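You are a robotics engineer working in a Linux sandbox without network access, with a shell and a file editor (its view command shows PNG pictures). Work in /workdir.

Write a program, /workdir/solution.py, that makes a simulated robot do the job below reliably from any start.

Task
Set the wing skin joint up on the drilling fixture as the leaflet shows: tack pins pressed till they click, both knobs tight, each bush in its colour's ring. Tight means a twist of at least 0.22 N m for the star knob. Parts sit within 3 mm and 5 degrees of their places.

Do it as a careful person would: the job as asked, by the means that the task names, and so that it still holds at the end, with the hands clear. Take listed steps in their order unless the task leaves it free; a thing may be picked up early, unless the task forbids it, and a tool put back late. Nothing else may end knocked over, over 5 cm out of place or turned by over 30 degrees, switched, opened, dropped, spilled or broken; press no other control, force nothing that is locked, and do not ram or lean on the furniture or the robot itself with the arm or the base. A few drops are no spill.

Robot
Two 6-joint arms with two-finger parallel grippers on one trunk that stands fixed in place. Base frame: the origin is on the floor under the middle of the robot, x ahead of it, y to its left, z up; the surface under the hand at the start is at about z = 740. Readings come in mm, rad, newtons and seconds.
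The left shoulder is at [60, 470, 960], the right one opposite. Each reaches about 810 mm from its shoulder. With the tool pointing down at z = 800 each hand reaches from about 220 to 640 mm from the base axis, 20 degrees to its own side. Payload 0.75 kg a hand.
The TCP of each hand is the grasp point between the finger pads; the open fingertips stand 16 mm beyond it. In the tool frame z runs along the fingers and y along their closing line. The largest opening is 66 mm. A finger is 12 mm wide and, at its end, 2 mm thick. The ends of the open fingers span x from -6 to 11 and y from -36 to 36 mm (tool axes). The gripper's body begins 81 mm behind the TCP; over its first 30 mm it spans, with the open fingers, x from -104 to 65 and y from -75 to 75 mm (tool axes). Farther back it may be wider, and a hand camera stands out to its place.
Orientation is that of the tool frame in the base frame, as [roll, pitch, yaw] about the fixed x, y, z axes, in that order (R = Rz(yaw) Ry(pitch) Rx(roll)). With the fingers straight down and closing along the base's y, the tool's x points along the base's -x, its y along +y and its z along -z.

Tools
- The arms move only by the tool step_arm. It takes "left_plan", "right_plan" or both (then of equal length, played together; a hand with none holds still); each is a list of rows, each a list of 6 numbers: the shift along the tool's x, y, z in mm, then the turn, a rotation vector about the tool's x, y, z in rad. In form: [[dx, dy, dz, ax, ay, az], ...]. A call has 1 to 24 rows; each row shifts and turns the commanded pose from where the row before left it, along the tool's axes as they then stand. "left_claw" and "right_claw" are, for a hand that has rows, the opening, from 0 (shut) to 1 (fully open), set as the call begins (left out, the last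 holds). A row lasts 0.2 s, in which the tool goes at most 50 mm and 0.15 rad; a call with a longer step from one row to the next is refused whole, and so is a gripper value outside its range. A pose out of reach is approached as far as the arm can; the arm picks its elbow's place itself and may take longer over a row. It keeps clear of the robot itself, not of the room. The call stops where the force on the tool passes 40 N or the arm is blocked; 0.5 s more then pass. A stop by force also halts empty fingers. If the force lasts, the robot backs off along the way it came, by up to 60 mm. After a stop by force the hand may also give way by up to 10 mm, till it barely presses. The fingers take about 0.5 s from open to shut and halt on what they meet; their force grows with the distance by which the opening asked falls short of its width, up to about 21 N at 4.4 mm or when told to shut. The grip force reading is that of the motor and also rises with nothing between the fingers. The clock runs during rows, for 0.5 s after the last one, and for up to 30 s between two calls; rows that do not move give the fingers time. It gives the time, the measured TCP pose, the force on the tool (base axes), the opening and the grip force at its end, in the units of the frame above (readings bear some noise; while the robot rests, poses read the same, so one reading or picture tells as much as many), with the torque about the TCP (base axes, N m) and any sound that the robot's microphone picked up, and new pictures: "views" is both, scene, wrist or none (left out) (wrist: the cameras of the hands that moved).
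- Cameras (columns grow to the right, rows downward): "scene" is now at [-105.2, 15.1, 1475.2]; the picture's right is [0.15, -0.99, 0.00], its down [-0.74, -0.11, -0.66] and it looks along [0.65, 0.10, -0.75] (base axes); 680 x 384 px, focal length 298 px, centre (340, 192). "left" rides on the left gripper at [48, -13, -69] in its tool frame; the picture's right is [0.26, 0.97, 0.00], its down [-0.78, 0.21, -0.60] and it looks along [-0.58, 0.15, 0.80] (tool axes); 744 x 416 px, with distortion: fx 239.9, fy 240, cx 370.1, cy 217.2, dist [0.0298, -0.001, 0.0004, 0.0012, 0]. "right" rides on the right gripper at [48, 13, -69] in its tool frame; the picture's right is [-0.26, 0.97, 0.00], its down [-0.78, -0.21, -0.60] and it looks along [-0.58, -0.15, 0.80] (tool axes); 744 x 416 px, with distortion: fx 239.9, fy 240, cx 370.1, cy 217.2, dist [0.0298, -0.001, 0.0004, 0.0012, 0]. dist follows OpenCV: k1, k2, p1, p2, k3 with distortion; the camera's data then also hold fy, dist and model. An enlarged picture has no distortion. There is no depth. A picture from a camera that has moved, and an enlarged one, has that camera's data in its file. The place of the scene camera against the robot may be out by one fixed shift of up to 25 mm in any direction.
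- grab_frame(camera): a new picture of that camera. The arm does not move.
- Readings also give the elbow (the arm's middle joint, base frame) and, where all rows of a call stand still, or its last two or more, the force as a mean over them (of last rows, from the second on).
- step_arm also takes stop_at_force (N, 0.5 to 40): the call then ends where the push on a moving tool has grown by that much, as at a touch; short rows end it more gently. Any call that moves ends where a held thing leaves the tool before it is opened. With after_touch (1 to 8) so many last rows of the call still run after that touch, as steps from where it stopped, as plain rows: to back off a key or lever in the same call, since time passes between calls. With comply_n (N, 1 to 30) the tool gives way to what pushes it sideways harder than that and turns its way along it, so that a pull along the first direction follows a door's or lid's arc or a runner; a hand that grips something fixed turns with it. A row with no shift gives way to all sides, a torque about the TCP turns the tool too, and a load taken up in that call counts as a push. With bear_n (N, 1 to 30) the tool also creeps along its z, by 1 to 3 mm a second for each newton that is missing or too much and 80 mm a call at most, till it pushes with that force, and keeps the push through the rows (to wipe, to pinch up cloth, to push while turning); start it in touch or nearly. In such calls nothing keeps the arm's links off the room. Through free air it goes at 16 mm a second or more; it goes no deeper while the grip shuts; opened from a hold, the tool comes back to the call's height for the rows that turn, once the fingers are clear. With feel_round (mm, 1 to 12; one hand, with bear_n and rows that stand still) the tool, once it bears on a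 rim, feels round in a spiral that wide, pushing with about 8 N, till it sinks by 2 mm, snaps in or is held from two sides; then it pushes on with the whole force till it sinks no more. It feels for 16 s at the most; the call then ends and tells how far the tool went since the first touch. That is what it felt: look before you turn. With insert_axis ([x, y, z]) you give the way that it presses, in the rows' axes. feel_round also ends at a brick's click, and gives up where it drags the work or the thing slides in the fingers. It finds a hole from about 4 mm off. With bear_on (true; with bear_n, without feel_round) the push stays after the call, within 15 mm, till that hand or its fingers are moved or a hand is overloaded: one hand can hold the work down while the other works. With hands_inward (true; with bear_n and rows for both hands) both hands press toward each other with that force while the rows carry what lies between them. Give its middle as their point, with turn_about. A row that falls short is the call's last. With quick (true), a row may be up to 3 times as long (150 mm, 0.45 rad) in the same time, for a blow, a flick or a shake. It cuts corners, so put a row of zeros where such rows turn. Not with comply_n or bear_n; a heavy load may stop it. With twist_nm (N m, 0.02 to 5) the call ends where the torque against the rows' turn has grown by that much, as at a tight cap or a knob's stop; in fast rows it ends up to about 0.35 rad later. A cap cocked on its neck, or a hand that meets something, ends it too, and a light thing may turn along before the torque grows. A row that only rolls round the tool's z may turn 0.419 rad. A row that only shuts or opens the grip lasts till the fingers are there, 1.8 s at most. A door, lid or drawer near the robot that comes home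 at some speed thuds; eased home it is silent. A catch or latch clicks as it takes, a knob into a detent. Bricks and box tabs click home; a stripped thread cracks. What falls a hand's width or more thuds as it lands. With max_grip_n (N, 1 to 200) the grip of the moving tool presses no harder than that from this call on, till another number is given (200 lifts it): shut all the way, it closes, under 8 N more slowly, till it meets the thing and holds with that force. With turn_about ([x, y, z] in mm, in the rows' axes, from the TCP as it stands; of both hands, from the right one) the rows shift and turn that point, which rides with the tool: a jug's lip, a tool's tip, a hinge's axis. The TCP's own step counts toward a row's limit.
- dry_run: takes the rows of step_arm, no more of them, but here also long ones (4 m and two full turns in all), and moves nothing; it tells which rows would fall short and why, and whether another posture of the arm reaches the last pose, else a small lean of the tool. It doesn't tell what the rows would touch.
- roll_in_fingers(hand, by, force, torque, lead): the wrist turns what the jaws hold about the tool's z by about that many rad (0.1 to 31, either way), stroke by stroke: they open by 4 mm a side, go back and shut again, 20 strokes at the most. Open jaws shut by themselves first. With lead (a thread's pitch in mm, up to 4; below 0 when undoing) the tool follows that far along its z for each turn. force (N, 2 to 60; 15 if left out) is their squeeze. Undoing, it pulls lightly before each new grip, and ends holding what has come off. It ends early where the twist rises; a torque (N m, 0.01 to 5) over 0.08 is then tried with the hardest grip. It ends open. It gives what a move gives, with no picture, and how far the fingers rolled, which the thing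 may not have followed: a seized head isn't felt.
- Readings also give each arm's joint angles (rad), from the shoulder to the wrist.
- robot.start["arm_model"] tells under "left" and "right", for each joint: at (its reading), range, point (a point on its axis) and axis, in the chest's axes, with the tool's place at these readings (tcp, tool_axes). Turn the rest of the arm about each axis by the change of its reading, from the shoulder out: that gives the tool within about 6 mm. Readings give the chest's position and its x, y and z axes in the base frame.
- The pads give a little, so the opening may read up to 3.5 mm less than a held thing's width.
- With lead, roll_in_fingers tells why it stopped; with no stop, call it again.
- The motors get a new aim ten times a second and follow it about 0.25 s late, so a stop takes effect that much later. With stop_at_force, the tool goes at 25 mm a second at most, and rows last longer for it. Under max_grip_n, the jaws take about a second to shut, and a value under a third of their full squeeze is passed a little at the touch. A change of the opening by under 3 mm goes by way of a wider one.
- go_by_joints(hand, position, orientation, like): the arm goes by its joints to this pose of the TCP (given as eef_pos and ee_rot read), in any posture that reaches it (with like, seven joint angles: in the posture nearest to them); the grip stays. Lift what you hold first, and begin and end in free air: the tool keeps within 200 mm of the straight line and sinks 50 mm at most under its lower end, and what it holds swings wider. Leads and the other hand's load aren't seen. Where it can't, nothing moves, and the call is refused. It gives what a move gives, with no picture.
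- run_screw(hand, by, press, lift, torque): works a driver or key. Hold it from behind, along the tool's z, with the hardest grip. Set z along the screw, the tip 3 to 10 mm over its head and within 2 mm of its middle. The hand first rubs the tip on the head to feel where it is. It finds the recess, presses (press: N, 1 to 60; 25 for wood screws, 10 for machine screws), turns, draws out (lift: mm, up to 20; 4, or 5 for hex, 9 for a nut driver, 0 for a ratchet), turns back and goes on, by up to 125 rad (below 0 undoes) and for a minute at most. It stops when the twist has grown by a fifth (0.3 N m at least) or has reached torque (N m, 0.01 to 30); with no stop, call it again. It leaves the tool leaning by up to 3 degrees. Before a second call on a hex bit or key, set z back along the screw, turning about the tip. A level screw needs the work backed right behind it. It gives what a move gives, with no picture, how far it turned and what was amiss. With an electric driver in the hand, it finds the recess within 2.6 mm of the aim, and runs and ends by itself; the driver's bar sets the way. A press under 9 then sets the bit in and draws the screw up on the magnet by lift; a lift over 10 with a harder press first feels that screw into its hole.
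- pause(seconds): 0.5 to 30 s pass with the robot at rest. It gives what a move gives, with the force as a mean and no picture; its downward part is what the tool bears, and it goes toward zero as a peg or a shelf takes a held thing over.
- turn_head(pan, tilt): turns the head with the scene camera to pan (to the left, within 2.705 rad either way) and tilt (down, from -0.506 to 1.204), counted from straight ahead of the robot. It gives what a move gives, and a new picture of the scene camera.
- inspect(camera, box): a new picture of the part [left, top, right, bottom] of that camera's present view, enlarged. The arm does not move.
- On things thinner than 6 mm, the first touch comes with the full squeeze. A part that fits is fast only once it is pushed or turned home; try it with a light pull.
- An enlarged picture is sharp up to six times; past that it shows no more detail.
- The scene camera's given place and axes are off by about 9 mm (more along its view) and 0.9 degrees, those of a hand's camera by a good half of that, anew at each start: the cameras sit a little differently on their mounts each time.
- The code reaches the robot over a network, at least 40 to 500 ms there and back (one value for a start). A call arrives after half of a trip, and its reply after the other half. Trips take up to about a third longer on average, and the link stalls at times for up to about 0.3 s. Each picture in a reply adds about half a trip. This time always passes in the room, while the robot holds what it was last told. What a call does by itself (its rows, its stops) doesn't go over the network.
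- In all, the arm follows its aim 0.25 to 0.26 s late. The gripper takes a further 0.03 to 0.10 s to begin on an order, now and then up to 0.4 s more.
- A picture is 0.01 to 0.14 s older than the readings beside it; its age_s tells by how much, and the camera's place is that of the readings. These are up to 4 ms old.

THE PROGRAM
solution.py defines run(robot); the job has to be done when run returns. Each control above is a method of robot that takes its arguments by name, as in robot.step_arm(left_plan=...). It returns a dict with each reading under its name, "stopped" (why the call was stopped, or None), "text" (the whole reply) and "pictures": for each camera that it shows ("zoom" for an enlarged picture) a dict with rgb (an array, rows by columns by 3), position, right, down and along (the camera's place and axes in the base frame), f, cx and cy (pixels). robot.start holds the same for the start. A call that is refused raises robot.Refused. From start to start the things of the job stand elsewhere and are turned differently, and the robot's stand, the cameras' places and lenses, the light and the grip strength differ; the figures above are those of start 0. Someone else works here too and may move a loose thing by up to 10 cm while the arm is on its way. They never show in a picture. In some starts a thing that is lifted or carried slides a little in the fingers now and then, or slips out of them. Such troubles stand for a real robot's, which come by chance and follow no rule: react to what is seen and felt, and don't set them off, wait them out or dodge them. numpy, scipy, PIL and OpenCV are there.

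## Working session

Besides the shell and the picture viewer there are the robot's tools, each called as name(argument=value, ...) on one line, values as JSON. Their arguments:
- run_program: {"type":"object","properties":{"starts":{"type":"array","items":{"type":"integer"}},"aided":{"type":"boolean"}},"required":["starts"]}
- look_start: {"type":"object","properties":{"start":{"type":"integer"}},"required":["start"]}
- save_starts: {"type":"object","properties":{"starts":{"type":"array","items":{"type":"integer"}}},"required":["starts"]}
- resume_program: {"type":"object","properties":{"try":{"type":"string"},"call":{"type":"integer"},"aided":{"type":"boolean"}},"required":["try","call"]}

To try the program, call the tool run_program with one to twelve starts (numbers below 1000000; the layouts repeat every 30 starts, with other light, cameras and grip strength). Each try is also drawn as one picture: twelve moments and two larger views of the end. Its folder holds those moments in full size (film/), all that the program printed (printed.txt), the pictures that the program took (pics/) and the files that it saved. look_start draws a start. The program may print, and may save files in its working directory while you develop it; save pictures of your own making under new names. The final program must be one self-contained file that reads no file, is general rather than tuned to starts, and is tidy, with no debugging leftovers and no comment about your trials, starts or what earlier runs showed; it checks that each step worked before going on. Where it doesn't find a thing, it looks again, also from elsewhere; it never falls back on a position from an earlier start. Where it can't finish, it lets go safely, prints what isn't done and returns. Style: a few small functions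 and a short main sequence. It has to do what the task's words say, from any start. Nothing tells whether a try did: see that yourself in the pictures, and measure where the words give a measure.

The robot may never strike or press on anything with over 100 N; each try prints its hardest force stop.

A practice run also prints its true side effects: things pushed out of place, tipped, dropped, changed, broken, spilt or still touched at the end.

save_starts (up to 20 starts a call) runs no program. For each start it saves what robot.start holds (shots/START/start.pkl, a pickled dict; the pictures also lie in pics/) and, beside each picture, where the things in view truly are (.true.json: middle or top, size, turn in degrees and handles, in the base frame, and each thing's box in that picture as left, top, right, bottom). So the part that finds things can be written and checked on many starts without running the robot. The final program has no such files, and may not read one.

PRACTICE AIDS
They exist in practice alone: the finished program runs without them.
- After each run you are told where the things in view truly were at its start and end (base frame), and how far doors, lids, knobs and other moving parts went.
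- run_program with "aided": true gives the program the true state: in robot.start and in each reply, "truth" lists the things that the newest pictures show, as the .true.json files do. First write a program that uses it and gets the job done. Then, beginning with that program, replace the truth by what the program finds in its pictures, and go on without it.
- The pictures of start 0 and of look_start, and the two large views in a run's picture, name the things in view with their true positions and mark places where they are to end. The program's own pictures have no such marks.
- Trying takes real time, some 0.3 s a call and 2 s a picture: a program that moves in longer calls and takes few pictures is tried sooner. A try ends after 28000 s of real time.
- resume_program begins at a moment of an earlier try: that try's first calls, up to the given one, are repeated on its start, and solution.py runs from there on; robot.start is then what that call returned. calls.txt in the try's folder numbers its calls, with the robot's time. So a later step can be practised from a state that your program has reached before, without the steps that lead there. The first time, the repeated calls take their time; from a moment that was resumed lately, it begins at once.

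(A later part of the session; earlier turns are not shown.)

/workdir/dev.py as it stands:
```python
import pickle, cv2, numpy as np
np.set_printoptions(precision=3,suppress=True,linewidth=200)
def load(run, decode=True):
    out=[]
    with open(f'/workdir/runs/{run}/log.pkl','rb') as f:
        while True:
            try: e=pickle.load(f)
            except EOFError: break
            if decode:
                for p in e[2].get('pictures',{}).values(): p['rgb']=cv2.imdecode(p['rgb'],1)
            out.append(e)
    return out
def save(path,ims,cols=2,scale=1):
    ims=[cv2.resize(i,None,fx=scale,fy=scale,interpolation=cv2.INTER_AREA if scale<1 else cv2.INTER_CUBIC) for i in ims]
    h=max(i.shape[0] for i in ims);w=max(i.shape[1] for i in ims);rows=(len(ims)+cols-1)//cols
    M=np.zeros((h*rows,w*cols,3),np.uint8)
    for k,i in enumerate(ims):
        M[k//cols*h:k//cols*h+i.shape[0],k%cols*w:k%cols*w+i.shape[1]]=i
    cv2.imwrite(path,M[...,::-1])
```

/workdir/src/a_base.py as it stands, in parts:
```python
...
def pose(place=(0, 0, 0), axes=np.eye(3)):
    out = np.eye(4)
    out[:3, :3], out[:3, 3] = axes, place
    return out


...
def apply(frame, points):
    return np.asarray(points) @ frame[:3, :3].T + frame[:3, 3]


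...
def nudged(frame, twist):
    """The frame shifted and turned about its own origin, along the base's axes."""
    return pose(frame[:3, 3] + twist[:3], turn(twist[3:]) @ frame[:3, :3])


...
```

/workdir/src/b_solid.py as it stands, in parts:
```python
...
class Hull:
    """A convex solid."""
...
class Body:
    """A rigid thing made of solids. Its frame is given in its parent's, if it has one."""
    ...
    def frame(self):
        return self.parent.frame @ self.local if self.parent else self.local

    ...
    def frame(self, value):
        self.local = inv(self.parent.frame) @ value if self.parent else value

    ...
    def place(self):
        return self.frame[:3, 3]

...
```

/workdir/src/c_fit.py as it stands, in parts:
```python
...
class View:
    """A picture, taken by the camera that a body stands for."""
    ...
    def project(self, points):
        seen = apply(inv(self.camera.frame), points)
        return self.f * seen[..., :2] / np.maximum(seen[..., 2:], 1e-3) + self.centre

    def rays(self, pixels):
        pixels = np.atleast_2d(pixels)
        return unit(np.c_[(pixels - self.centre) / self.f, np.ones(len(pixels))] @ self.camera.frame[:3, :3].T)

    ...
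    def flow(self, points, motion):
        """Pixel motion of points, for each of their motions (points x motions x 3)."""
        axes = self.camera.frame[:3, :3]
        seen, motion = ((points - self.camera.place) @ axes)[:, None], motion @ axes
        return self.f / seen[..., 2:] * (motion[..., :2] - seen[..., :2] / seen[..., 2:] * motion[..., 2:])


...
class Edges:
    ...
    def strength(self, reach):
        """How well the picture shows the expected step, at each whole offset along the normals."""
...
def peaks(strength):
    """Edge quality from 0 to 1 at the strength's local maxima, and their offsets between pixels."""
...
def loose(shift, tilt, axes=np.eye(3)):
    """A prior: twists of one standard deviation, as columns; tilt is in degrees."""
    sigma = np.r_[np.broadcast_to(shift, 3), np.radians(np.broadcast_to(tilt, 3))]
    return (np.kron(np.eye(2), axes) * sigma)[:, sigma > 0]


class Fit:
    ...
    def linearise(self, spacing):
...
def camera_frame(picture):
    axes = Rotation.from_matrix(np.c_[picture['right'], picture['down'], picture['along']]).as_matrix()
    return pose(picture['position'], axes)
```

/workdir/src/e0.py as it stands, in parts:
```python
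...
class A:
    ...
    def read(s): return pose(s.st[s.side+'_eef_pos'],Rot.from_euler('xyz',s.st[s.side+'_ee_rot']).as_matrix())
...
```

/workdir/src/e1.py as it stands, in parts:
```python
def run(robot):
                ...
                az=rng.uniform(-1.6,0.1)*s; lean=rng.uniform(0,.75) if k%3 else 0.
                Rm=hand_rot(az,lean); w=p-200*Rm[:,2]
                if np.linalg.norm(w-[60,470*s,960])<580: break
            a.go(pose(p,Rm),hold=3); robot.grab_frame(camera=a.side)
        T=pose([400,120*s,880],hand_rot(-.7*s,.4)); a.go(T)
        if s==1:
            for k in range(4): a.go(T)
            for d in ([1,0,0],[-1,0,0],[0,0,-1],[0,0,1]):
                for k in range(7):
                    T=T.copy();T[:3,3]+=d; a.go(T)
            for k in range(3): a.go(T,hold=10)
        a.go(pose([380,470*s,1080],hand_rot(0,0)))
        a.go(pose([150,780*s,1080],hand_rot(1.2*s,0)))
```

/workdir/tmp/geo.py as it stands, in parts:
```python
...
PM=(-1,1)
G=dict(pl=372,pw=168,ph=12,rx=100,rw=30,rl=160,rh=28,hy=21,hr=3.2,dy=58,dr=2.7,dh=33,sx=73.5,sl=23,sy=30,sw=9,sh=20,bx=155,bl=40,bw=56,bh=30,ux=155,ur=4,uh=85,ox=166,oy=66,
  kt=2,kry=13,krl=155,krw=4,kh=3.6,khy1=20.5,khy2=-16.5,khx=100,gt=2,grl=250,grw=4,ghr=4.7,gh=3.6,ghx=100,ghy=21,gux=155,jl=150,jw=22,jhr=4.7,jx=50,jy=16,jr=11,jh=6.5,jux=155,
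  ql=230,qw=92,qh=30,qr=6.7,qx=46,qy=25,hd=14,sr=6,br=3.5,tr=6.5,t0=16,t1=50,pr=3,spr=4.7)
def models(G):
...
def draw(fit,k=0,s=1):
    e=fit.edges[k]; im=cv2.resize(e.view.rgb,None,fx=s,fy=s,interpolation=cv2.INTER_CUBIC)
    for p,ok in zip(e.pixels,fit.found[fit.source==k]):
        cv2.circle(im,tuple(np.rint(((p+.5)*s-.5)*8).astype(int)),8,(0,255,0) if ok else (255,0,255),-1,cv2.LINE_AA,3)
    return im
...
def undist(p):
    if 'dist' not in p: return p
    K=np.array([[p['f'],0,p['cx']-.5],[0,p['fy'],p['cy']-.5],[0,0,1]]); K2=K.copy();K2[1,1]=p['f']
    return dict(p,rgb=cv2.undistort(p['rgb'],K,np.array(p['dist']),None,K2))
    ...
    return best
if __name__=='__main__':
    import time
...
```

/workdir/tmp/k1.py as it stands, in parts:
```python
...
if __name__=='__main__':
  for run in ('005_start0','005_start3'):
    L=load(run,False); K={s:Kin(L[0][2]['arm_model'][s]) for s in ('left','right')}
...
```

View /workdir/tmp/a.png

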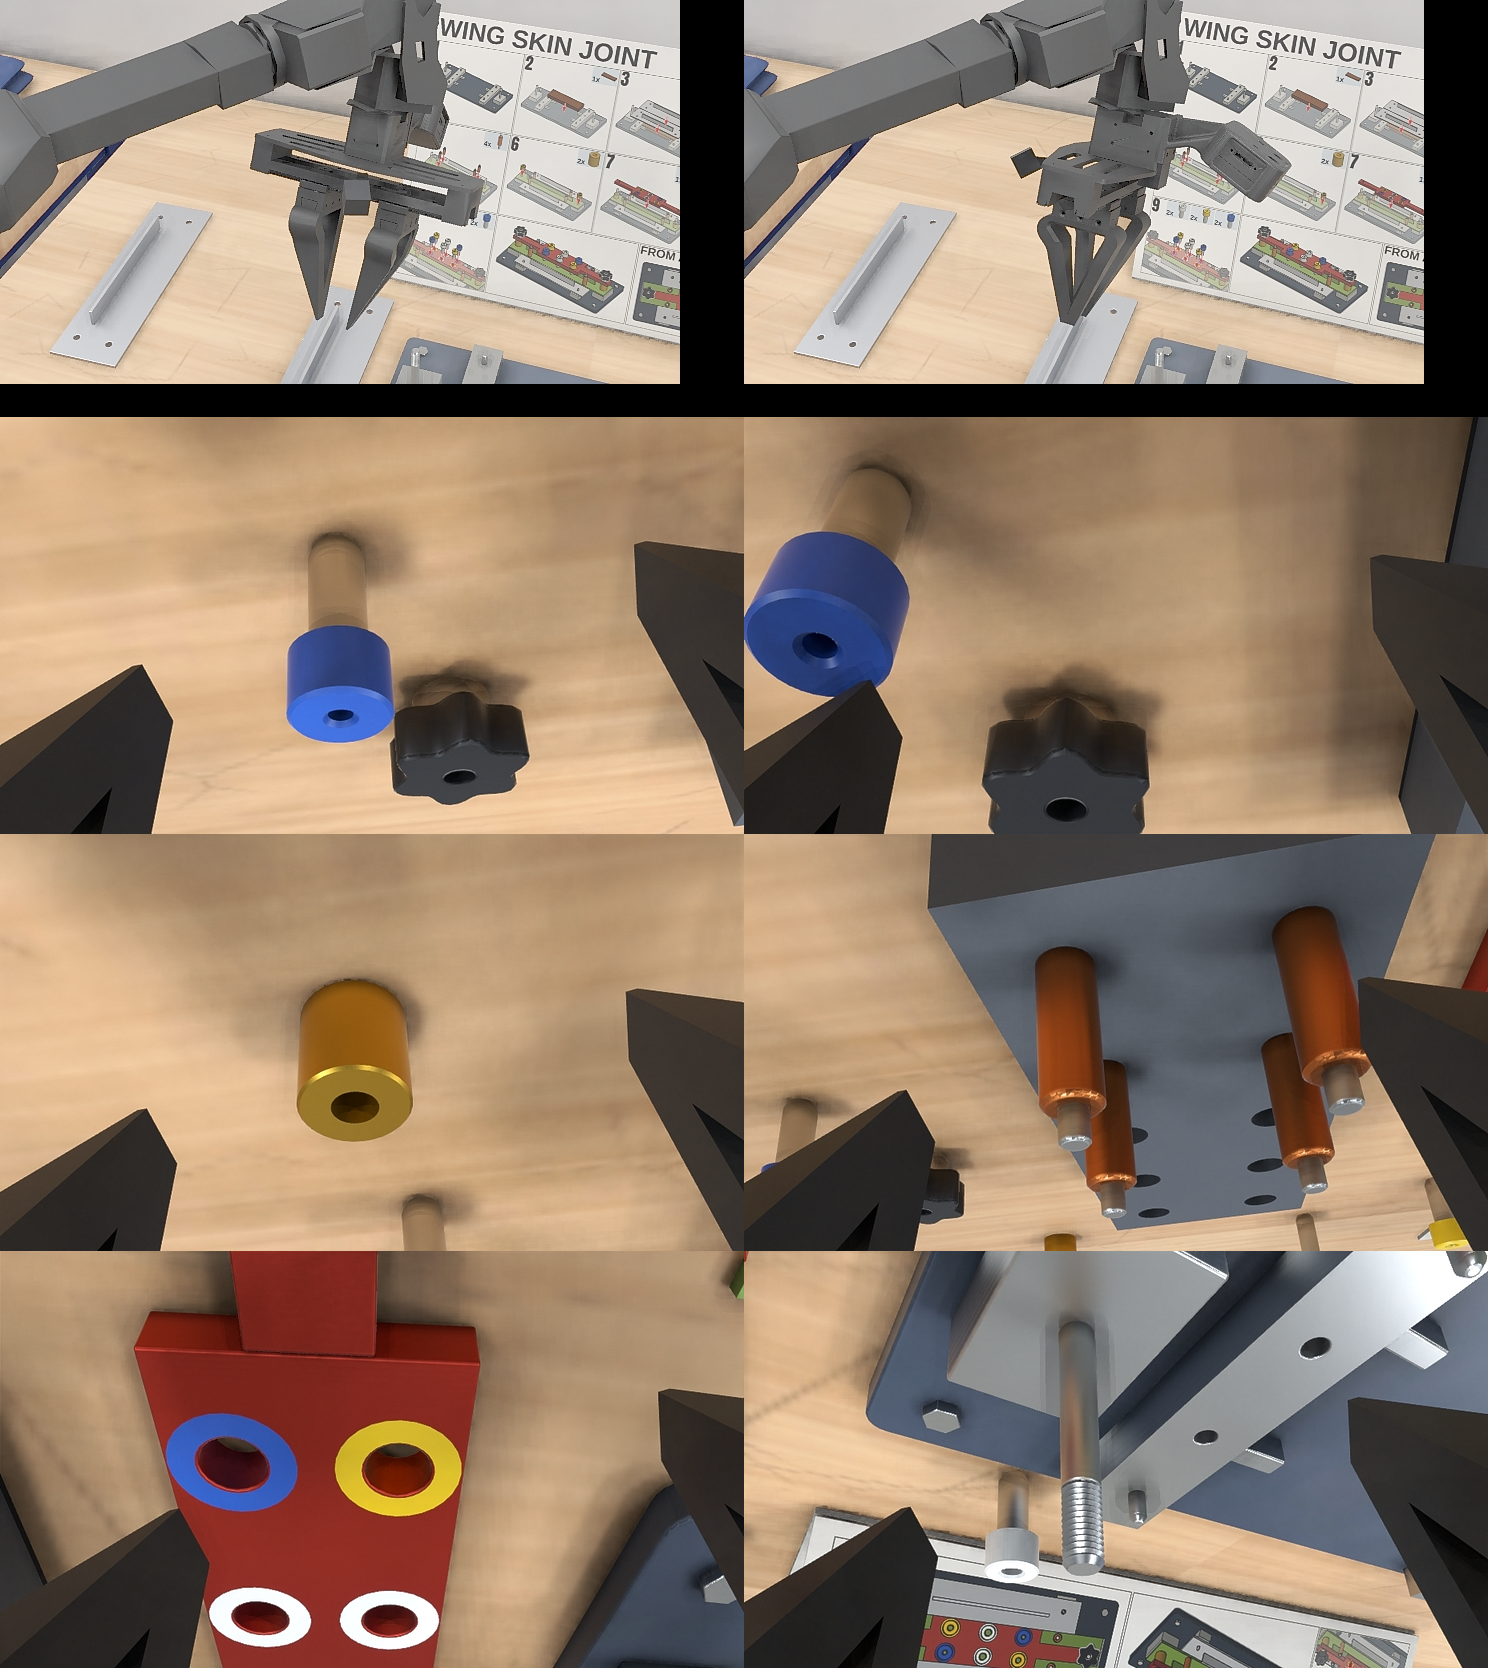

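```bash
cd /workdir; cat > tmp/ba.py <<'EOF'
exec(open('/workdir/tmp/geo.py').read().split("if __name__")[0])
from scipy.spatial import cKDTree
G.update(fx0=-6,fx1=6,ft=2,fX0=-24,fX1=22,fT=17,fy=0,fY=0,fz=16)
def finger(G,s):
    g=type('g',(),G)
    tip=[(x,s*y,g.fz) for x in (g.fx0,g.fx1) for y in (g.fy,g.fy+g.ft)]
    mid=[(x,s*y,-30) for x in (g.fX0,g.fX1) for y in (g.fY,g.fY+g.fT)]
    return [Hull(tip+mid,'black'),Hull([(x,s*y,z) for x,z in ((-27,-27),(25,-27),(-30,-50),(30,-50),(-22,-95),(22,-95)) for y in (-1,24)],'black',False)]
def allm(G):
    M=models(G); M['f1']=finger(G,1); M['f-1']=finger(G,-1); return M
def fingers(M,hand,w): return [Body(f'f{s}',M[f'f{s}'],pose((0,s*w/2,0)),hand) for s in PM]
def mount(side):
    s=1 if side=='left' else -1
    return camera_frame(dict(position=(48,-12.7*s,-69.2),right=(.256*s,.967,0),down=(-.776,.205*s,-.597),along=(-.577,.153*s,.802)))
def normal_eq(f,G,keys,MM):
    """rows: pose slopes, dim slopes, residual, weight"""
    edges,slopes,weight=f.linearise(6)
    q,off=peaks(np.concatenate([e.strength(5) for e in edges]))
    tr=q*np.exp(-.5*(off/1.8)**2); k=tr.argmax(1); r=np.arange(len(k))
    Jd=[]
    for e in edges:
        D=np.zeros((len(e.points),len(keys),3))
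        for b in set(e.owner):
            m=np.array([o is b for o in e.owner]); loc=apply(inv(b.frame),e.points[m]); st=apply(inv(b.frame),e.view.camera.place)
            for j,key in enumerate(keys):
                if b.kind not in MM[key]: continue
                for s0,s1 in zip(b.solids,MM[key][b.kind]):
                    if not s0.has_edges: continue
                    same=np.allclose(s0.middle,s1.middle,atol=1e-7) and abs(s0.reach-s1.reach)<1e-7
                    if same: continue
                    step=max(6*norm(s0.middle-st)/e.view.f,.5)
                    a=[p for p,t in s0.edges(st,step)];c=[p for p,t in s1.edges(st,step)]
                    if not a: continue
                    a=np.concatenate(a);c=np.concatenate(c)
                    if not len(a) or not len(c): continue
                    mine=cKDTree(a).query(loc)[0]<1e-5
                    d,i=cKDTree(c).query(loc[mine]); dd=(c[i]-loc[mine])/.01*(d<.05)[:,None]
                    D[np.flatnonzero(m)[mine],j]=dd@b.frame[:3,:3].T
        Jd.append((e.view.flow(e.points,D)*e.normal[:,None]).sum(2))
    return slopes,np.concatenate(Jd),off[r,k],tr[r,k]*weight
def perturbed(G,keys):
    M0=allm(G); MM={}
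    for k in keys:
        M1=allm({**G,k:G[k]+.01}); MM[k]={n:M1[n] for n in M1 if any(not np.allclose(a.middle,b.middle,atol=1e-7) or abs(a.reach-b.reach)>1e-7 for a,b in zip(M0[n],M1[n]))}
    return MM
def schur(rows,x):
    Jp,Jd,r,w=[np.concatenate(a) for a in zip(*rows)]
    A=(Jp.T*w)@Jp+np.eye(Jp.shape[1]); B=(Jp.T*w)@Jd; gp=(Jp.T*w)@r-x
    return (Jd.T*w)@Jd-B.T@np.linalg.solve(A,B),(Jd.T*w)@r-B.T@np.linalg.solve(A,gp)
EOF
cat > tmp/fing.py <<'EOF'
exec(open('/workdir/tmp/ba.py').read())
groups=[]
for s in range(20):
    st=pickle.load(open(f'/workdir/shots/{s}/start.pkl','rb'))
    for side in ('left','right'):
        g=[(undist(st['pictures'][side]),st[side+'_grip_width'])]
        if s in (0,1,3):
            L=load(f'005_start{s}')
            idx=[i for i,e in enumerate(L) if e[0]=='step_arm' and side+'_claw' in e[1]]
            for i in idx:
                w=L[i][2][side+'_grip_width']
                g.append((undist(L[i+1][2]['pictures'][side]),w))
                if L[i+2][0]=='inspect': g.append((L[i+2][2]['pictures']['zoom'],w))
            if s==0: print([w for p,w in g])
        hand=Body('h',[],pose((0,0,3000)))
        groups.append((s,side,hand,Body('c',[],mount(side),hand),g))
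keys=['fx0','fx1','ft','fX0','fX1','fT','fy','fY']
for it in range(6):
    M=allm(G); MM=perturbed(G,keys); H=np.eye(len(keys))/4; gr=np.zeros(len(keys)); X=[];ims=[]
    for s,side,hand,cam,g in groups:
        rows=[]
        if it<2 or len(g)==1:
            cam.local=mount(side); F=fingers(M,hand,g[0][1]); f=Fit([View(g[0][0],cam)],F,F,{cam:loose(3,.35)},2)
        for p,w in g:
            F=fingers(M,hand,w); f=Fit([View(p,cam)],F,F,{cam:loose(1e-4,1e-5)},0); f.free={cam:loose(3,.35)}
            rows.append(normal_eq(f,G,keys,MM))
            if s==0 and side=='left': ims.append(draw(f))
        x=np.linalg.solve(loose(3,.35),gap(mount(side),cam.local))
        h,b=schur(rows,x); H+=h; gr+=b
        Jp,Jd,r,w=[np.concatenate(a) for a in zip(*rows)]
        cam.frame=nudged(cam.frame,loose(3,.35)@np.linalg.solve((Jp.T*w)@Jp+np.eye(6),(Jp.T*w)@r-x))
        X.append(gap(mount(side),cam.local))
    d=np.linalg.solve(H,gr)
    for k,v in zip(keys,d): G[k]+=v
    print({k:round(float(G[k]),2) for k in keys},np.sqrt(np.diag(inv(H))))
X=np.array(X)*[1,1,1,57.3,57.3,57.3]
print(X[::2].mean(0),X[1::2].mean(0),X.std(0)); print(X[:8])
save('/workdir/tmp/a.png',[ims[k] for k in (1,2,4,7)])
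EOF
time python3 tmp/fing.py
```

```text
[66.2, 0.0, 0.0, 16.0, 32.7, 49.3, 65.8, 65.8]
[66.0, 0.0, 0.0, 16.1, 33.1, 49.1, 66.1, 66.1]
{'fx0': -5.31, 'fx1': 7.28, 'ft': 1.02, 'fX0': -20.94, 'fX1': 21.35, 'fT': 19.1, 'fy': 0.32, 'fY': -0.1} [0.275 0.279 0.133 0.458 0.292 0.358 0.05  0.125]
{'fx0': -5.34, 'fx1': 8.2, 'ft': 0.38, 'fX0': -18.4, 'fX1': 19.65, 'fT': 20.94, 'fy': 0.54, 'fY': -0.01} [0.45  0.44  0.121 0.521 0.442 0.315 0.047 0.108]
{'fx0': -5.24, 'fx1': 8.83, 'ft': 0.05, 'fX0': -16.77, 'fX1': 17.94, 'fT': 21.51, 'fy': 0.65, 'fY': 0.41} [0.446 0.438 0.115 0.49  0.441 0.283 0.04  0.093]
{'fx0': -5.67, 'fx1': 8.69, 'ft': 0.05, 'fX0': -16.85, 'fX1': 17.54, 'fT': 20.17, 'fy': 0.6, 'fY': 1.22} [0.103 0.063 0.023 0.214 0.121 0.23  0.029 0.083]
{'fx0': -4.55, 'fx1': 9.89, 'ft': 0.02, 'fX0': -16.73, 'fX1': 19.03, 'fT': 18.33, 'fy': 0.45, 'fY': 2.29} [0.206 0.197 0.021 0.278 0.218 0.242 0.03  0.087]
{'fx0': -5.01, 'fx1': 9.22, 'ft': -0.17, 'fX0': -18.59, 'fX1': 17.88, 'fT': 18.38, 'fy': 0.34, 'fY': 3.25} [0.232 0.224 0.047 0.295 0.256 0.315 0.027 0.099]
[-0.018  0.574  0.627  0.274  0.126 -0.164] [-0.736  0.057  0.924 -0.338  0.125  0.15 ] [2.529 2.901 2.612 0.561 0.399 0.357]
[[-1.844 -0.676 -2.765  0.58   0.789 -0.624]
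 [ 1.535  0.12   1.368 -0.224  0.742  0.353]
 [-0.079  1.171 -4.122 -0.123 -1.305  0.007]
 [ 1.859 -0.949  2.844 -0.379  0.242  0.332]
 [ 0.976 -0.831  0.852  0.614 -0.086  0.584]
 [ 0.482 -7.206  1.438 -0.532  0.275  0.454]
 [-0.032 -1.468 -0.898 -1.982  1.682 -1.188]
 [-2.805 -2.757 -1.912  0.288 -0.087  0.132]]
real	0m40.734s
user	0m39.757s
sys	0m0.872s
```

View /workdir/tmp/a.png

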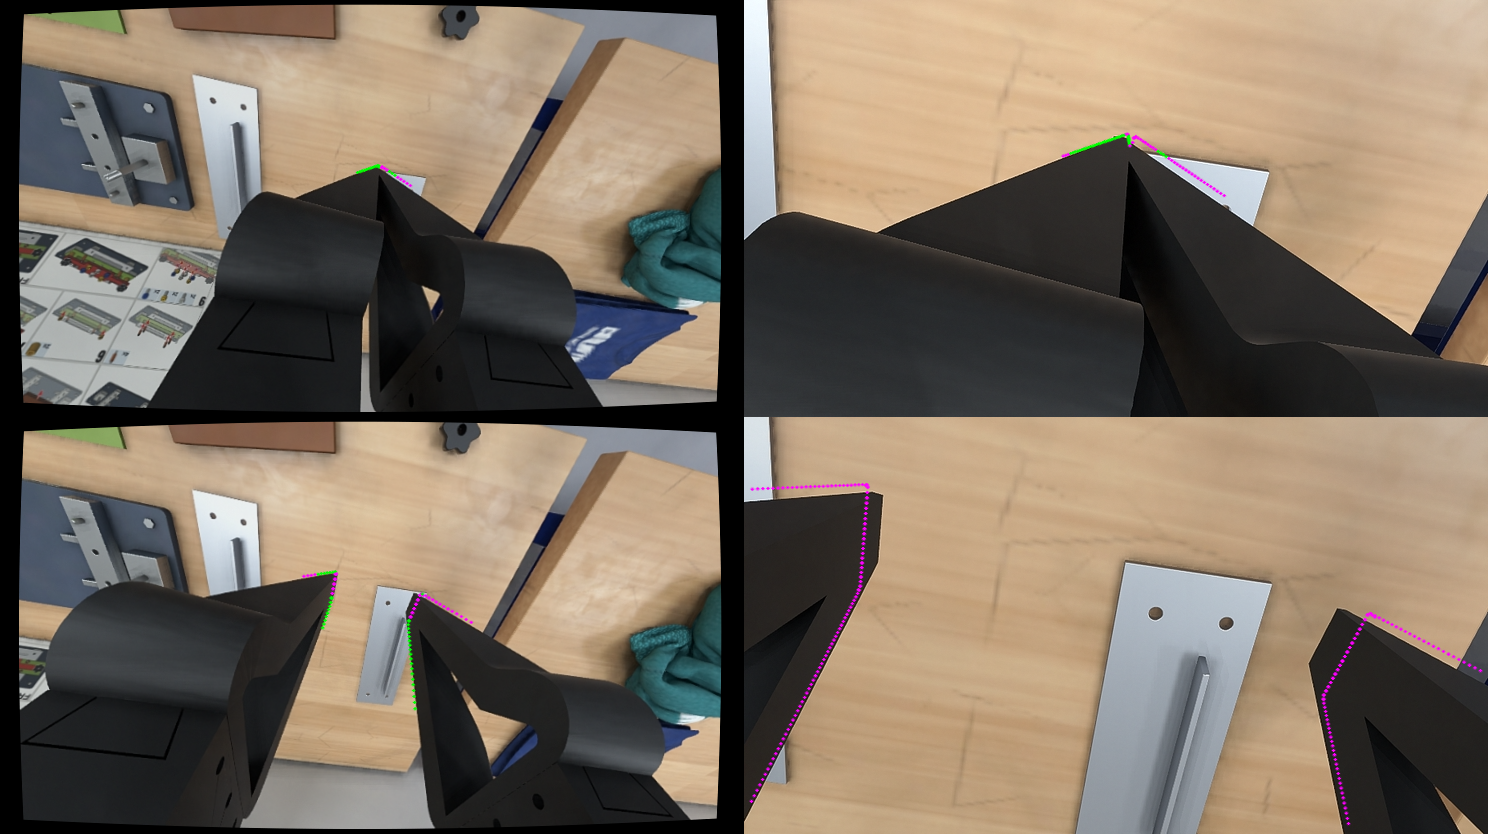

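```bash
cd /workdir; cat > tmp/t.py <<'EOF'
exec(open('/workdir/tmp/ba.py').read())
L=load('005_start0'); cam=Body('c',[],mount('left'))
Z0,Z1=View(L[10][2]['pictures']['zoom'],cam),View(L[19][2]['pictures']['zoom'],cam)
def tri(obs):
    A=np.zeros((3,3));b=np.zeros(3)
    for v,px,dy in obs:
        d=v.rays(np.array(px,float))[0]; o=cam.place-[0,dy,0]; Pm=np.eye(3)-np.outer(d,d);A+=Pm;b+=Pm@o
    X=np.linalg.solve(A,b); return X,[(v.project(X+[0,dy,0])-px).round(1) for v,px,dy in obs]
print(tri([(Z0,(385,139),0),(Z1,(139,78),-32.9)]))
print(tri([(Z0,(370,137),0),(Z1,(594,192),32.9)]))
def ony(v,px,y):
    d=v.rays(np.array(px,float))[0]; return cam.place+d*(y-cam.place[1])/d[1]
W={w:View(undist(L[i][2]['pictures']['left']),cam) for i,w in ((9,0),(12,16),(14,32.7),(16,49.3),(18,65.8))}
import scipy.ndimage as ni
out=[]
for w in (32.7,65.8):
    im=W[w].rgb; im=(255*(im/255.)**.5).astype(np.uint8); im=cv2.resize(im,None,fx=2,fy=2,interpolation=cv2.INTER_CUBIC)[240:]
    for x in range(0,1488,100): cv2.line(im,(x,0),(x,8),(255,0,0)); cv2.putText(im,str(x//2),(x,20),0,.4,(255,0,0))
    for y in range(60,600,100): cv2.line(im,(0,y),(8,y),(255,0,0)); cv2.putText(im,str((y+240)//2),(10,y),0,.4,(255,0,0))
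    out.append(im)
save('/workdir/tmp/a.png',out,1)
EOF
python3 tmp/t.py
```

```text
(array([ 8.6  ,  1.551, 20.857]), [array([ 0. , -0.1]), array([-0. ,  0.2])])
(array([ 8.539, -0.549, 20.43 ]), [array([ 0. , -0.1]), array([-0. ,  0.1])])
```

View /workdir/tmp/a.png

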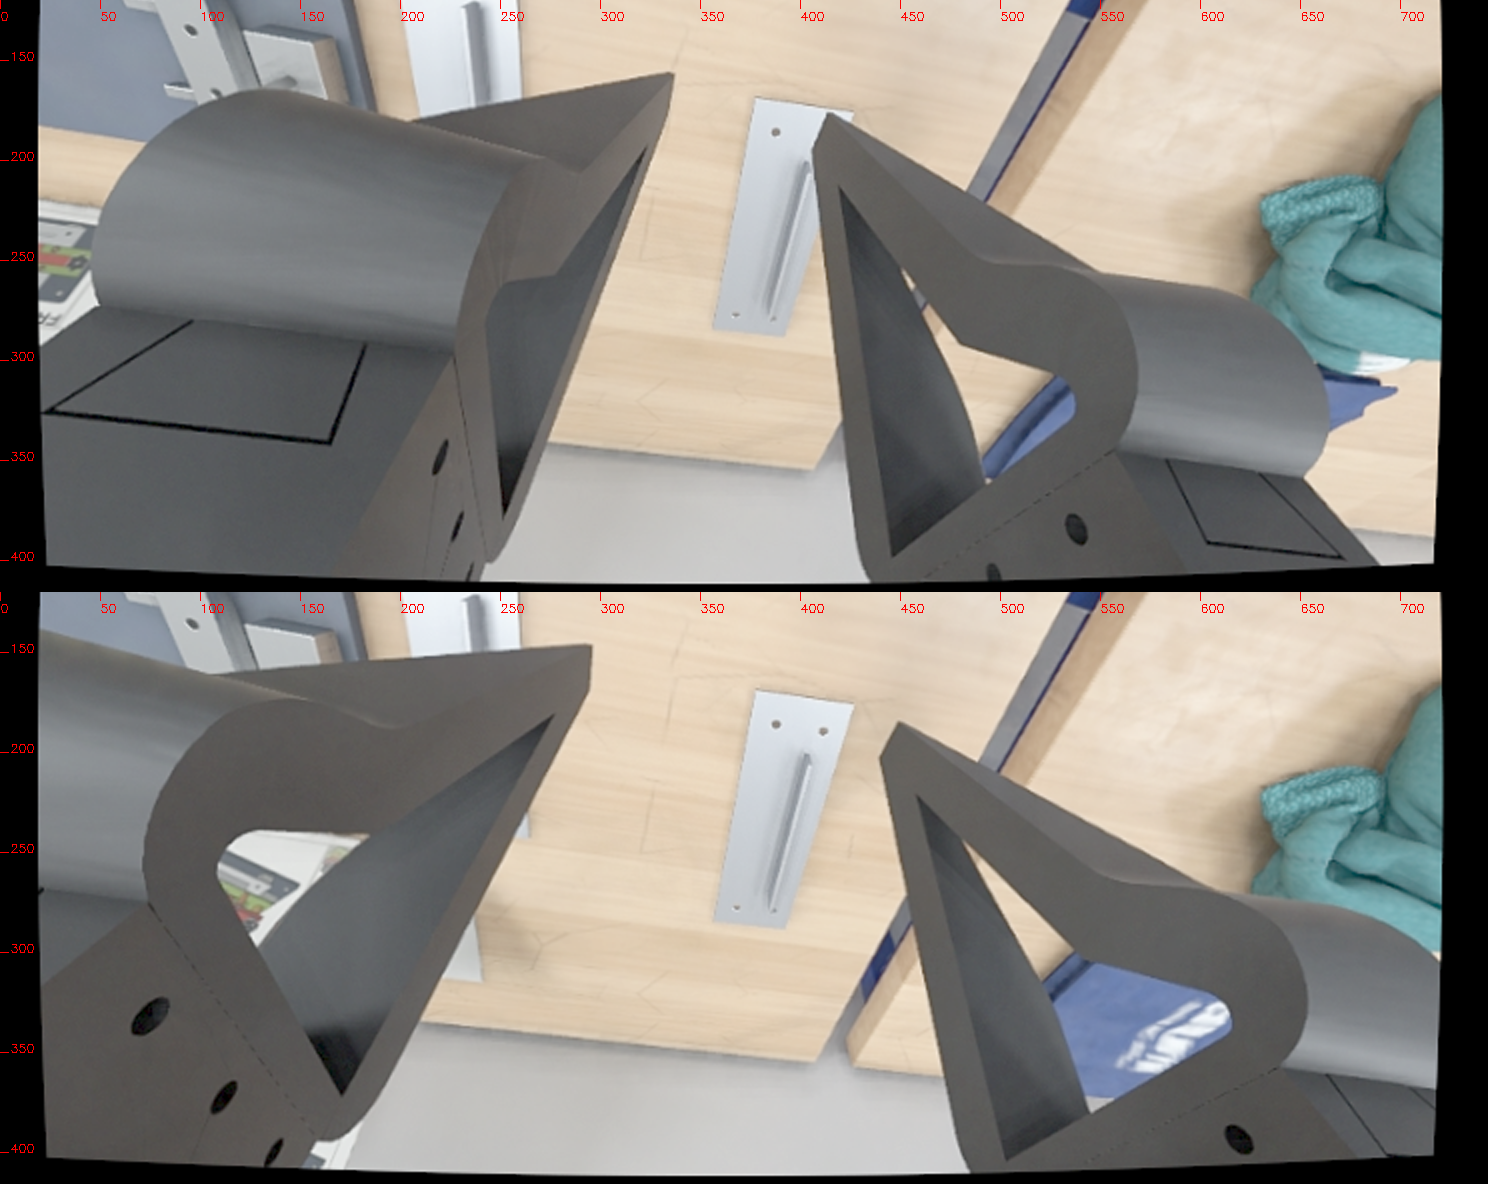

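```bash
cd /workdir; sed -i '/^import scipy.ndimage/,$d' tmp/t.py; cat >> tmp/t.py <<'EOF'
A,B=W[32.7],W[65.8]
def T(nm,a,b,s):
    X,e=tri([(A,(a[0]/2,(a[1]+240)/2),s*16.35),(B,(b[0]/2,(b[1]-592+240)/2),s*32.9)]); print(nm,s,X.round(1),e)
T('tip+x',(673,73),(592,645),-1);T('tip+x',(828,112),(899,721),1)
T('tip-x',(671,106),(590,688),-1);T('tip-x',(812,150),(880,760),1)
T('win apex',(645,150),(553,715),-1);T('win apex',(840,186),(917,795),1)
T('win far',(503,518),(343,1096),-1);T('win far',(892,556),(1007,1160),1)
T('kink',(580,172),(400,728),-1);T('kink',(985,260),(1105,878),1)
T('base',(456,355),(150,905),-1);T('base',(1117,450),(1280,1067),1)
T('far end',(490,563),(328,1140),-1)
T('bulge',(545,157),(305,698),-1);T('bulge',(1105,278),(1255,905),1)
for nm,v,p,y in (('edge-x',B,(330/2,(1140-352)/2),-32.9),('edge-x',B,(450/2,(950-352)/2),-32.5),('edge-x',B,(925/2,(980-352)/2),33),('outer bulge',A,(262/2,(88+240)/2),-16.35-20)): print(nm,ony(v,np.array(p),y))
print(tri([(Z0,(385,139),0),(Z1,(139,78),-32.9)])[0], ony(Z1,(135,145),1.55-32.9), ony(Z1,(565,247),-.55+32.9))
EOF
python3 tmp/t.py
```

```text
(array([ 8.6  ,  1.551, 20.857]), [array([ 0. , -0.1]), array([-0. ,  0.2])])
(array([ 8.539, -0.549, 20.43 ]), [array([ 0. , -0.1]), array([-0. ,  0.1])])
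tip+x -1 [ 6.5  0.5 25.4] [array([ 0., -0.]), array([-0.,  0.])]
tip+x 1 [ 7.2  1.4 23.5] [array([ 0. , -0.1]), array([-0. ,  0.1])]
tip-x -1 [-0.1  1.6 21.7] [array([-0.2,  2.2]), array([ 0.2, -2.2])]
tip-x 1 [-2.1  0.9 22. ] [array([-0.2,  0.5]), array([ 0.2, -0.5])]
win apex -1 [ 0.1 -1.1  5.6] [array([ 0.4, -1.6]), array([-0.4,  1.6])]
win apex 1 [0.  4.1 7. ] [array([ 0., -0.]), array([-0.,  0.])]
win far -1 [-18.9  -6.4 -47.6] [array([-0.1,  0.4]), array([ 0.2, -0.4])]
win far 1 [-17.9   8.5 -47.8] [array([0. , 0.2]), array([-0. , -0.2])]
kink -1 [ 18.2  -4.8 -29.9] [array([-0.1,  0.3]), array([ 0.1, -0.4])]
kink 1 [ 16.9   8.9 -28.9] [array([-0.1,  0.3]), array([ 0.1, -0.3])]
base -1 [ 18.2  -6.8 -51.2] [array([-0.2,  0.5]), array([ 0.3, -0.6])]
base 1 [ 17.3  10.7 -50.5] [array([0. , 0.3]), array([-0.1, -0.3])]
far end -1 [-22.   -6.6 -50.8] [array([ 0.1, -0.3]), array([-0.2,  0.4])]
bulge -1 [ 25.3  -5.6 -38.2] [array([ 0. , -0.1]), array([-0. ,  0.1])]
bulge 1 [ 26.   10.1 -39.9] [array([-0.2,  0.9]), array([ 0.2, -0.8])]
edge-x [ -5.159 -32.9   -55.165]
edge-x [ -6.938 -32.5   -36.279]
edge-x [-11.334  33.    -27.27 ]
outer bulge [ 29.685 -36.35  -43.334]
[ 8.6    1.551 20.857] [ -1.563 -31.35   21.929] [-1.13  32.35  20.508]
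```

```bash
cd /workdir; python3 - <<'EOF'
s=open('tmp/ba.py').read()
s=s.replace("fx0=-6,fx1=6,ft=2,fX0=-24,fX1=22,fT=17,fy=0,fY=0","fx0=-2.5,fx1=7.5,ft=1.3,fX0=-16,fX1=16,fT=14,fy=-1.05,fY=5.3")
s=s.replace("((-27,-27),(25,-27),(-30,-50),(30,-50),(-22,-95),(22,-95)) for y in (-1,24)]","((-17,-30),(17,-31),(26,-41),(-24,-55),(28,-50),(-22,-85),(19,-85)) for y in (5.5,29)]")
open('tmp/ba.py','w').write(s)
EOF
sed -i 's/range(6):/range(8):/; s/it<2 or/it<4 or/' tmp/fing.py; python3 tmp/fing.py
```

```text
[66.2, 0.0, 0.0, 16.0, 32.7, 49.3, 65.8, 65.8]
[66.0, 0.0, 0.0, 16.1, 33.1, 49.1, 66.1, 66.1]
{'fx0': -4.35, 'fx1': 5.8, 'ft': 0.98, 'fX0': -17.99, 'fX1': 15.29, 'fT': 14.4, 'fy': -0.77, 'fY': 5.12} [0.248 0.25  0.052 0.316 0.253 0.105 0.027 0.059]
{'fx0': -2.59, 'fx1': 7.68, 'ft': 0.41, 'fX0': -17.76, 'fX1': 17.06, 'fT': 14.69, 'fy': -0.45, 'fY': 5.0} [0.438 0.435 0.058 0.439 0.431 0.09  0.027 0.041]
{'fx0': -2.38, 'fx1': 7.6, 'ft': -0.39, 'fX0': -18.32, 'fX1': 16.95, 'fT': 14.81, 'fy': -0.13, 'fY': 4.37} [0.379 0.376 0.055 0.378 0.373 0.057 0.024 0.034]
{'fx0': -2.27, 'fx1': 7.9, 'ft': 0.05, 'fX0': -17.74, 'fX1': 17.28, 'fT': 15.34, 'fy': -0.18, 'fY': 3.92} [0.436 0.435 0.045 0.433 0.43  0.069 0.04  0.025]
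{'fx0': -2.43, 'fx1': 7.99, 'ft': 0.0, 'fX0': -17.56, 'fX1': 17.41, 'fT': 15.59, 'fy': 0.07, 'fY': 3.91} [0.435 0.434 0.015 0.433 0.43  0.042 0.016 0.026]
{'fx0': -2.61, 'fx1': 7.95, 'ft': -0.24, 'fX0': -17.57, 'fX1': 17.31, 'fT': 15.52, 'fy': 0.14, 'fY': 3.9} [0.271 0.269 0.032 0.267 0.265 0.044 0.015 0.026]
{'fx0': -2.46, 'fx1': 7.98, 'ft': 0.02, 'fX0': -17.21, 'fX1': 17.43, 'fT': 15.63, 'fy': -0.04, 'fY': 3.66} [0.435 0.434 0.024 0.433 0.43  0.047 0.021 0.023]
{'fx0': -2.53, 'fx1': 7.96, 'ft': -0.02, 'fX0': -17.0, 'fX1': 17.46, 'fT': 15.68, 'fy': 0.0, 'fY': 3.55} [0.435 0.434 0.012 0.432 0.43  0.042 0.014 0.022]
[ 0.658  0.643 -1.83   0.106  0.03  -0.11 ] [-0.694 -0.074 -1.8   -0.219  0.025  0.042] [3.092 2.978 3.304 0.35  0.312 0.237]
[[-0.302 -0.307 -8.349  0.37   0.386 -0.011]
 [ 0.158 -1.852  2.397 -1.074  0.547 -0.068]
 [ 3.05   1.379  2.236  0.298  0.345 -0.302]
 [ 3.153 -0.923 -2.982 -0.428  0.034  0.158]
 [-0.689 -2.821 -0.416  0.411 -0.212  0.003]
 [ 1.083 -6.916 -5.501 -0.465  0.071  0.494]
 [ 0.591  1.739 -3.223  0.377  0.874 -0.392]
 [-4.138 -1.762 -3.682  0.063  0.252  0.203]]
```

View /workdir/tmp/a.png

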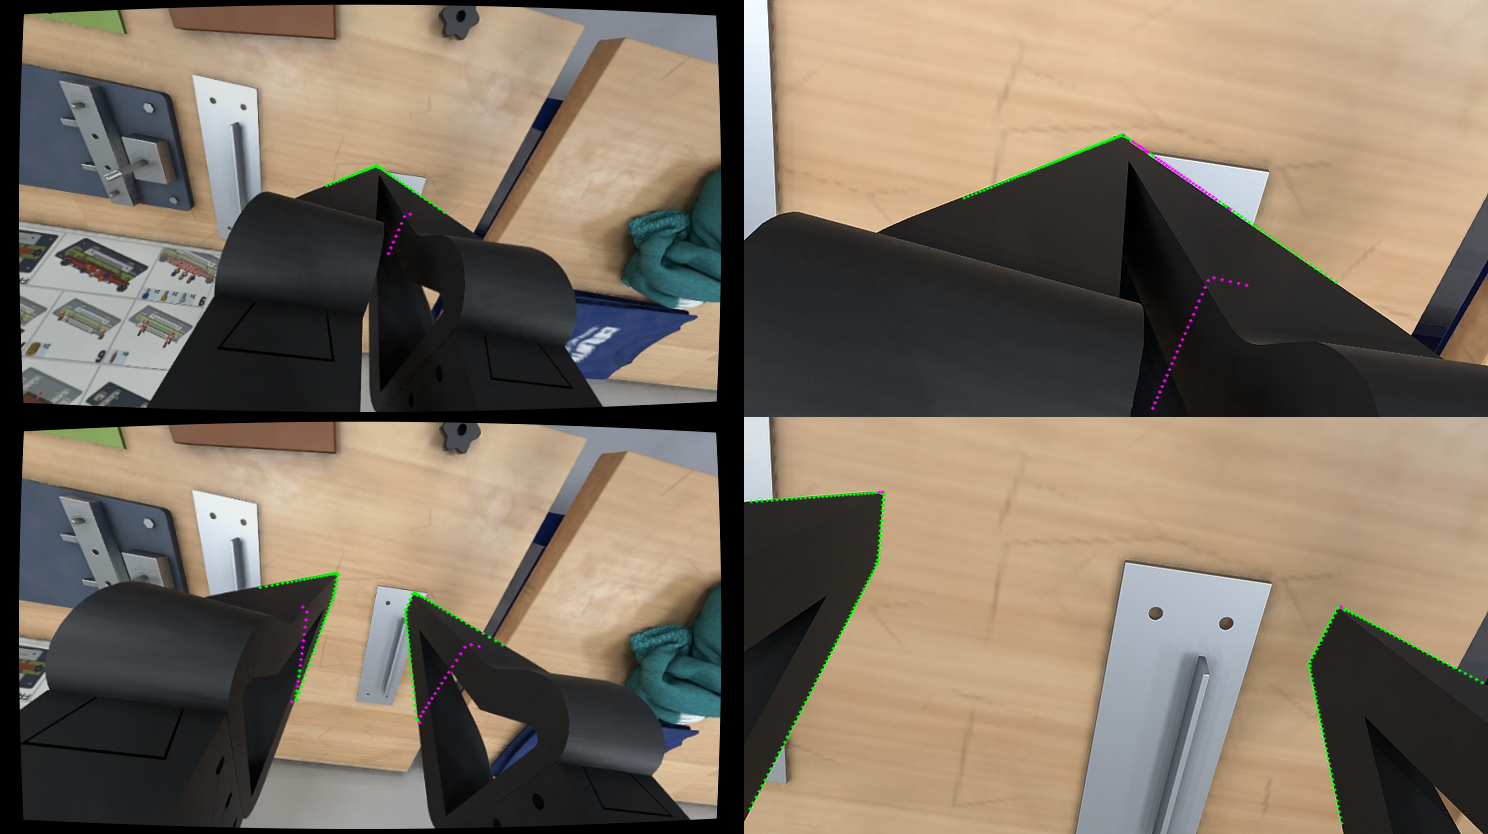

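```bash
cd /workdir; python3 - <<'EOF'
s=open('tmp/ba.py').read()
s=s.replace("fx0=-2.5,fx1=7.5,ft=1.3,fX0=-16,fX1=16,fT=14,fy=-1.05,fY=5.3","fx0=-2.5,fx1=8,ft=.8,fX0=-17,fX1=17.4,fT=15,fy=0,fY=4")
s=s.replace("((-17,-30),(17,-31),(26,-41),(-24,-55),(28,-50),(-22,-85),(19,-85)) for y in (5.5,29)]","((-18,-29),(18.5,-29),(26,-41),(-24,-55),(28,-50),(-22,-85),(19,-85)) for y in (2.5,27)]")
open('tmp/ba.py','w').write(s)
s=open('tmp/fing.py').read()
s=s.replace("for i in idx:","for i in idx[1:]:").replace("(1,2,4,7)","(1,2,5)").replace("range(8)","range(7)")
open('tmp/fing.py','w').write(s)
EOF
python3 tmp/fing.py | tail -13
```

```text
{'fx0': -1.98, 'fx1': 8.19, 'ft': 1.14, 'fX0': -18.31, 'fX1': 16.99, 'fT': 17.93, 'fy': -0.06, 'fY': 4.42} [0.136 0.135 0.082 0.203 0.155 0.17  0.031 0.062]
{'fx0': -2.08, 'fx1': 8.03, 'ft': 1.29, 'fX0': -18.37, 'fX1': 16.91, 'fT': 17.86, 'fy': -0.06, 'fY': 4.4} [0.318 0.315 0.078 0.312 0.307 0.168 0.031 0.061]
{'fx0': -2.1, 'fx1': 7.99, 'ft': 1.36, 'fX0': -18.42, 'fX1': 16.88, 'fT': 17.87, 'fy': -0.07, 'fY': 4.42} [0.259 0.258 0.069 0.294 0.262 0.168 0.031 0.061]
{'fx0': -2.18, 'fx1': 7.9, 'ft': 1.37, 'fX0': -18.47, 'fX1': 16.84, 'fT': 17.75, 'fy': -0.06, 'fY': 4.4} [0.317 0.314 0.065 0.311 0.306 0.148 0.03  0.059]
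[ 0.86   0.49  -0.707 -0.101 -0.052 -0.038] [-0.425  0.083 -1.024  0.016 -0.001  0.054] [2.985 3.103 3.196 0.254 0.247 0.387]
[[ 0.057 -1.483 -7.782 -0.218  0.251 -0.224]
 [ 0.807 -0.881  3.16  -0.538  0.194  0.138]
 [ 3.906  0.073  3.139 -0.344 -0.165 -0.635]
 [ 3.902  0.284 -2.172  0.154 -0.375  0.438]
 [-0.378 -3.228  0.057  0.129 -0.209  0.032]
 [ 1.33  -6.738 -5.221 -0.35   0.131  0.487]
 [ 1.159  0.496 -2.611 -0.23   0.596 -0.672]
 [-3.839 -0.765 -3.26   0.575  0.142  0.397]]
```

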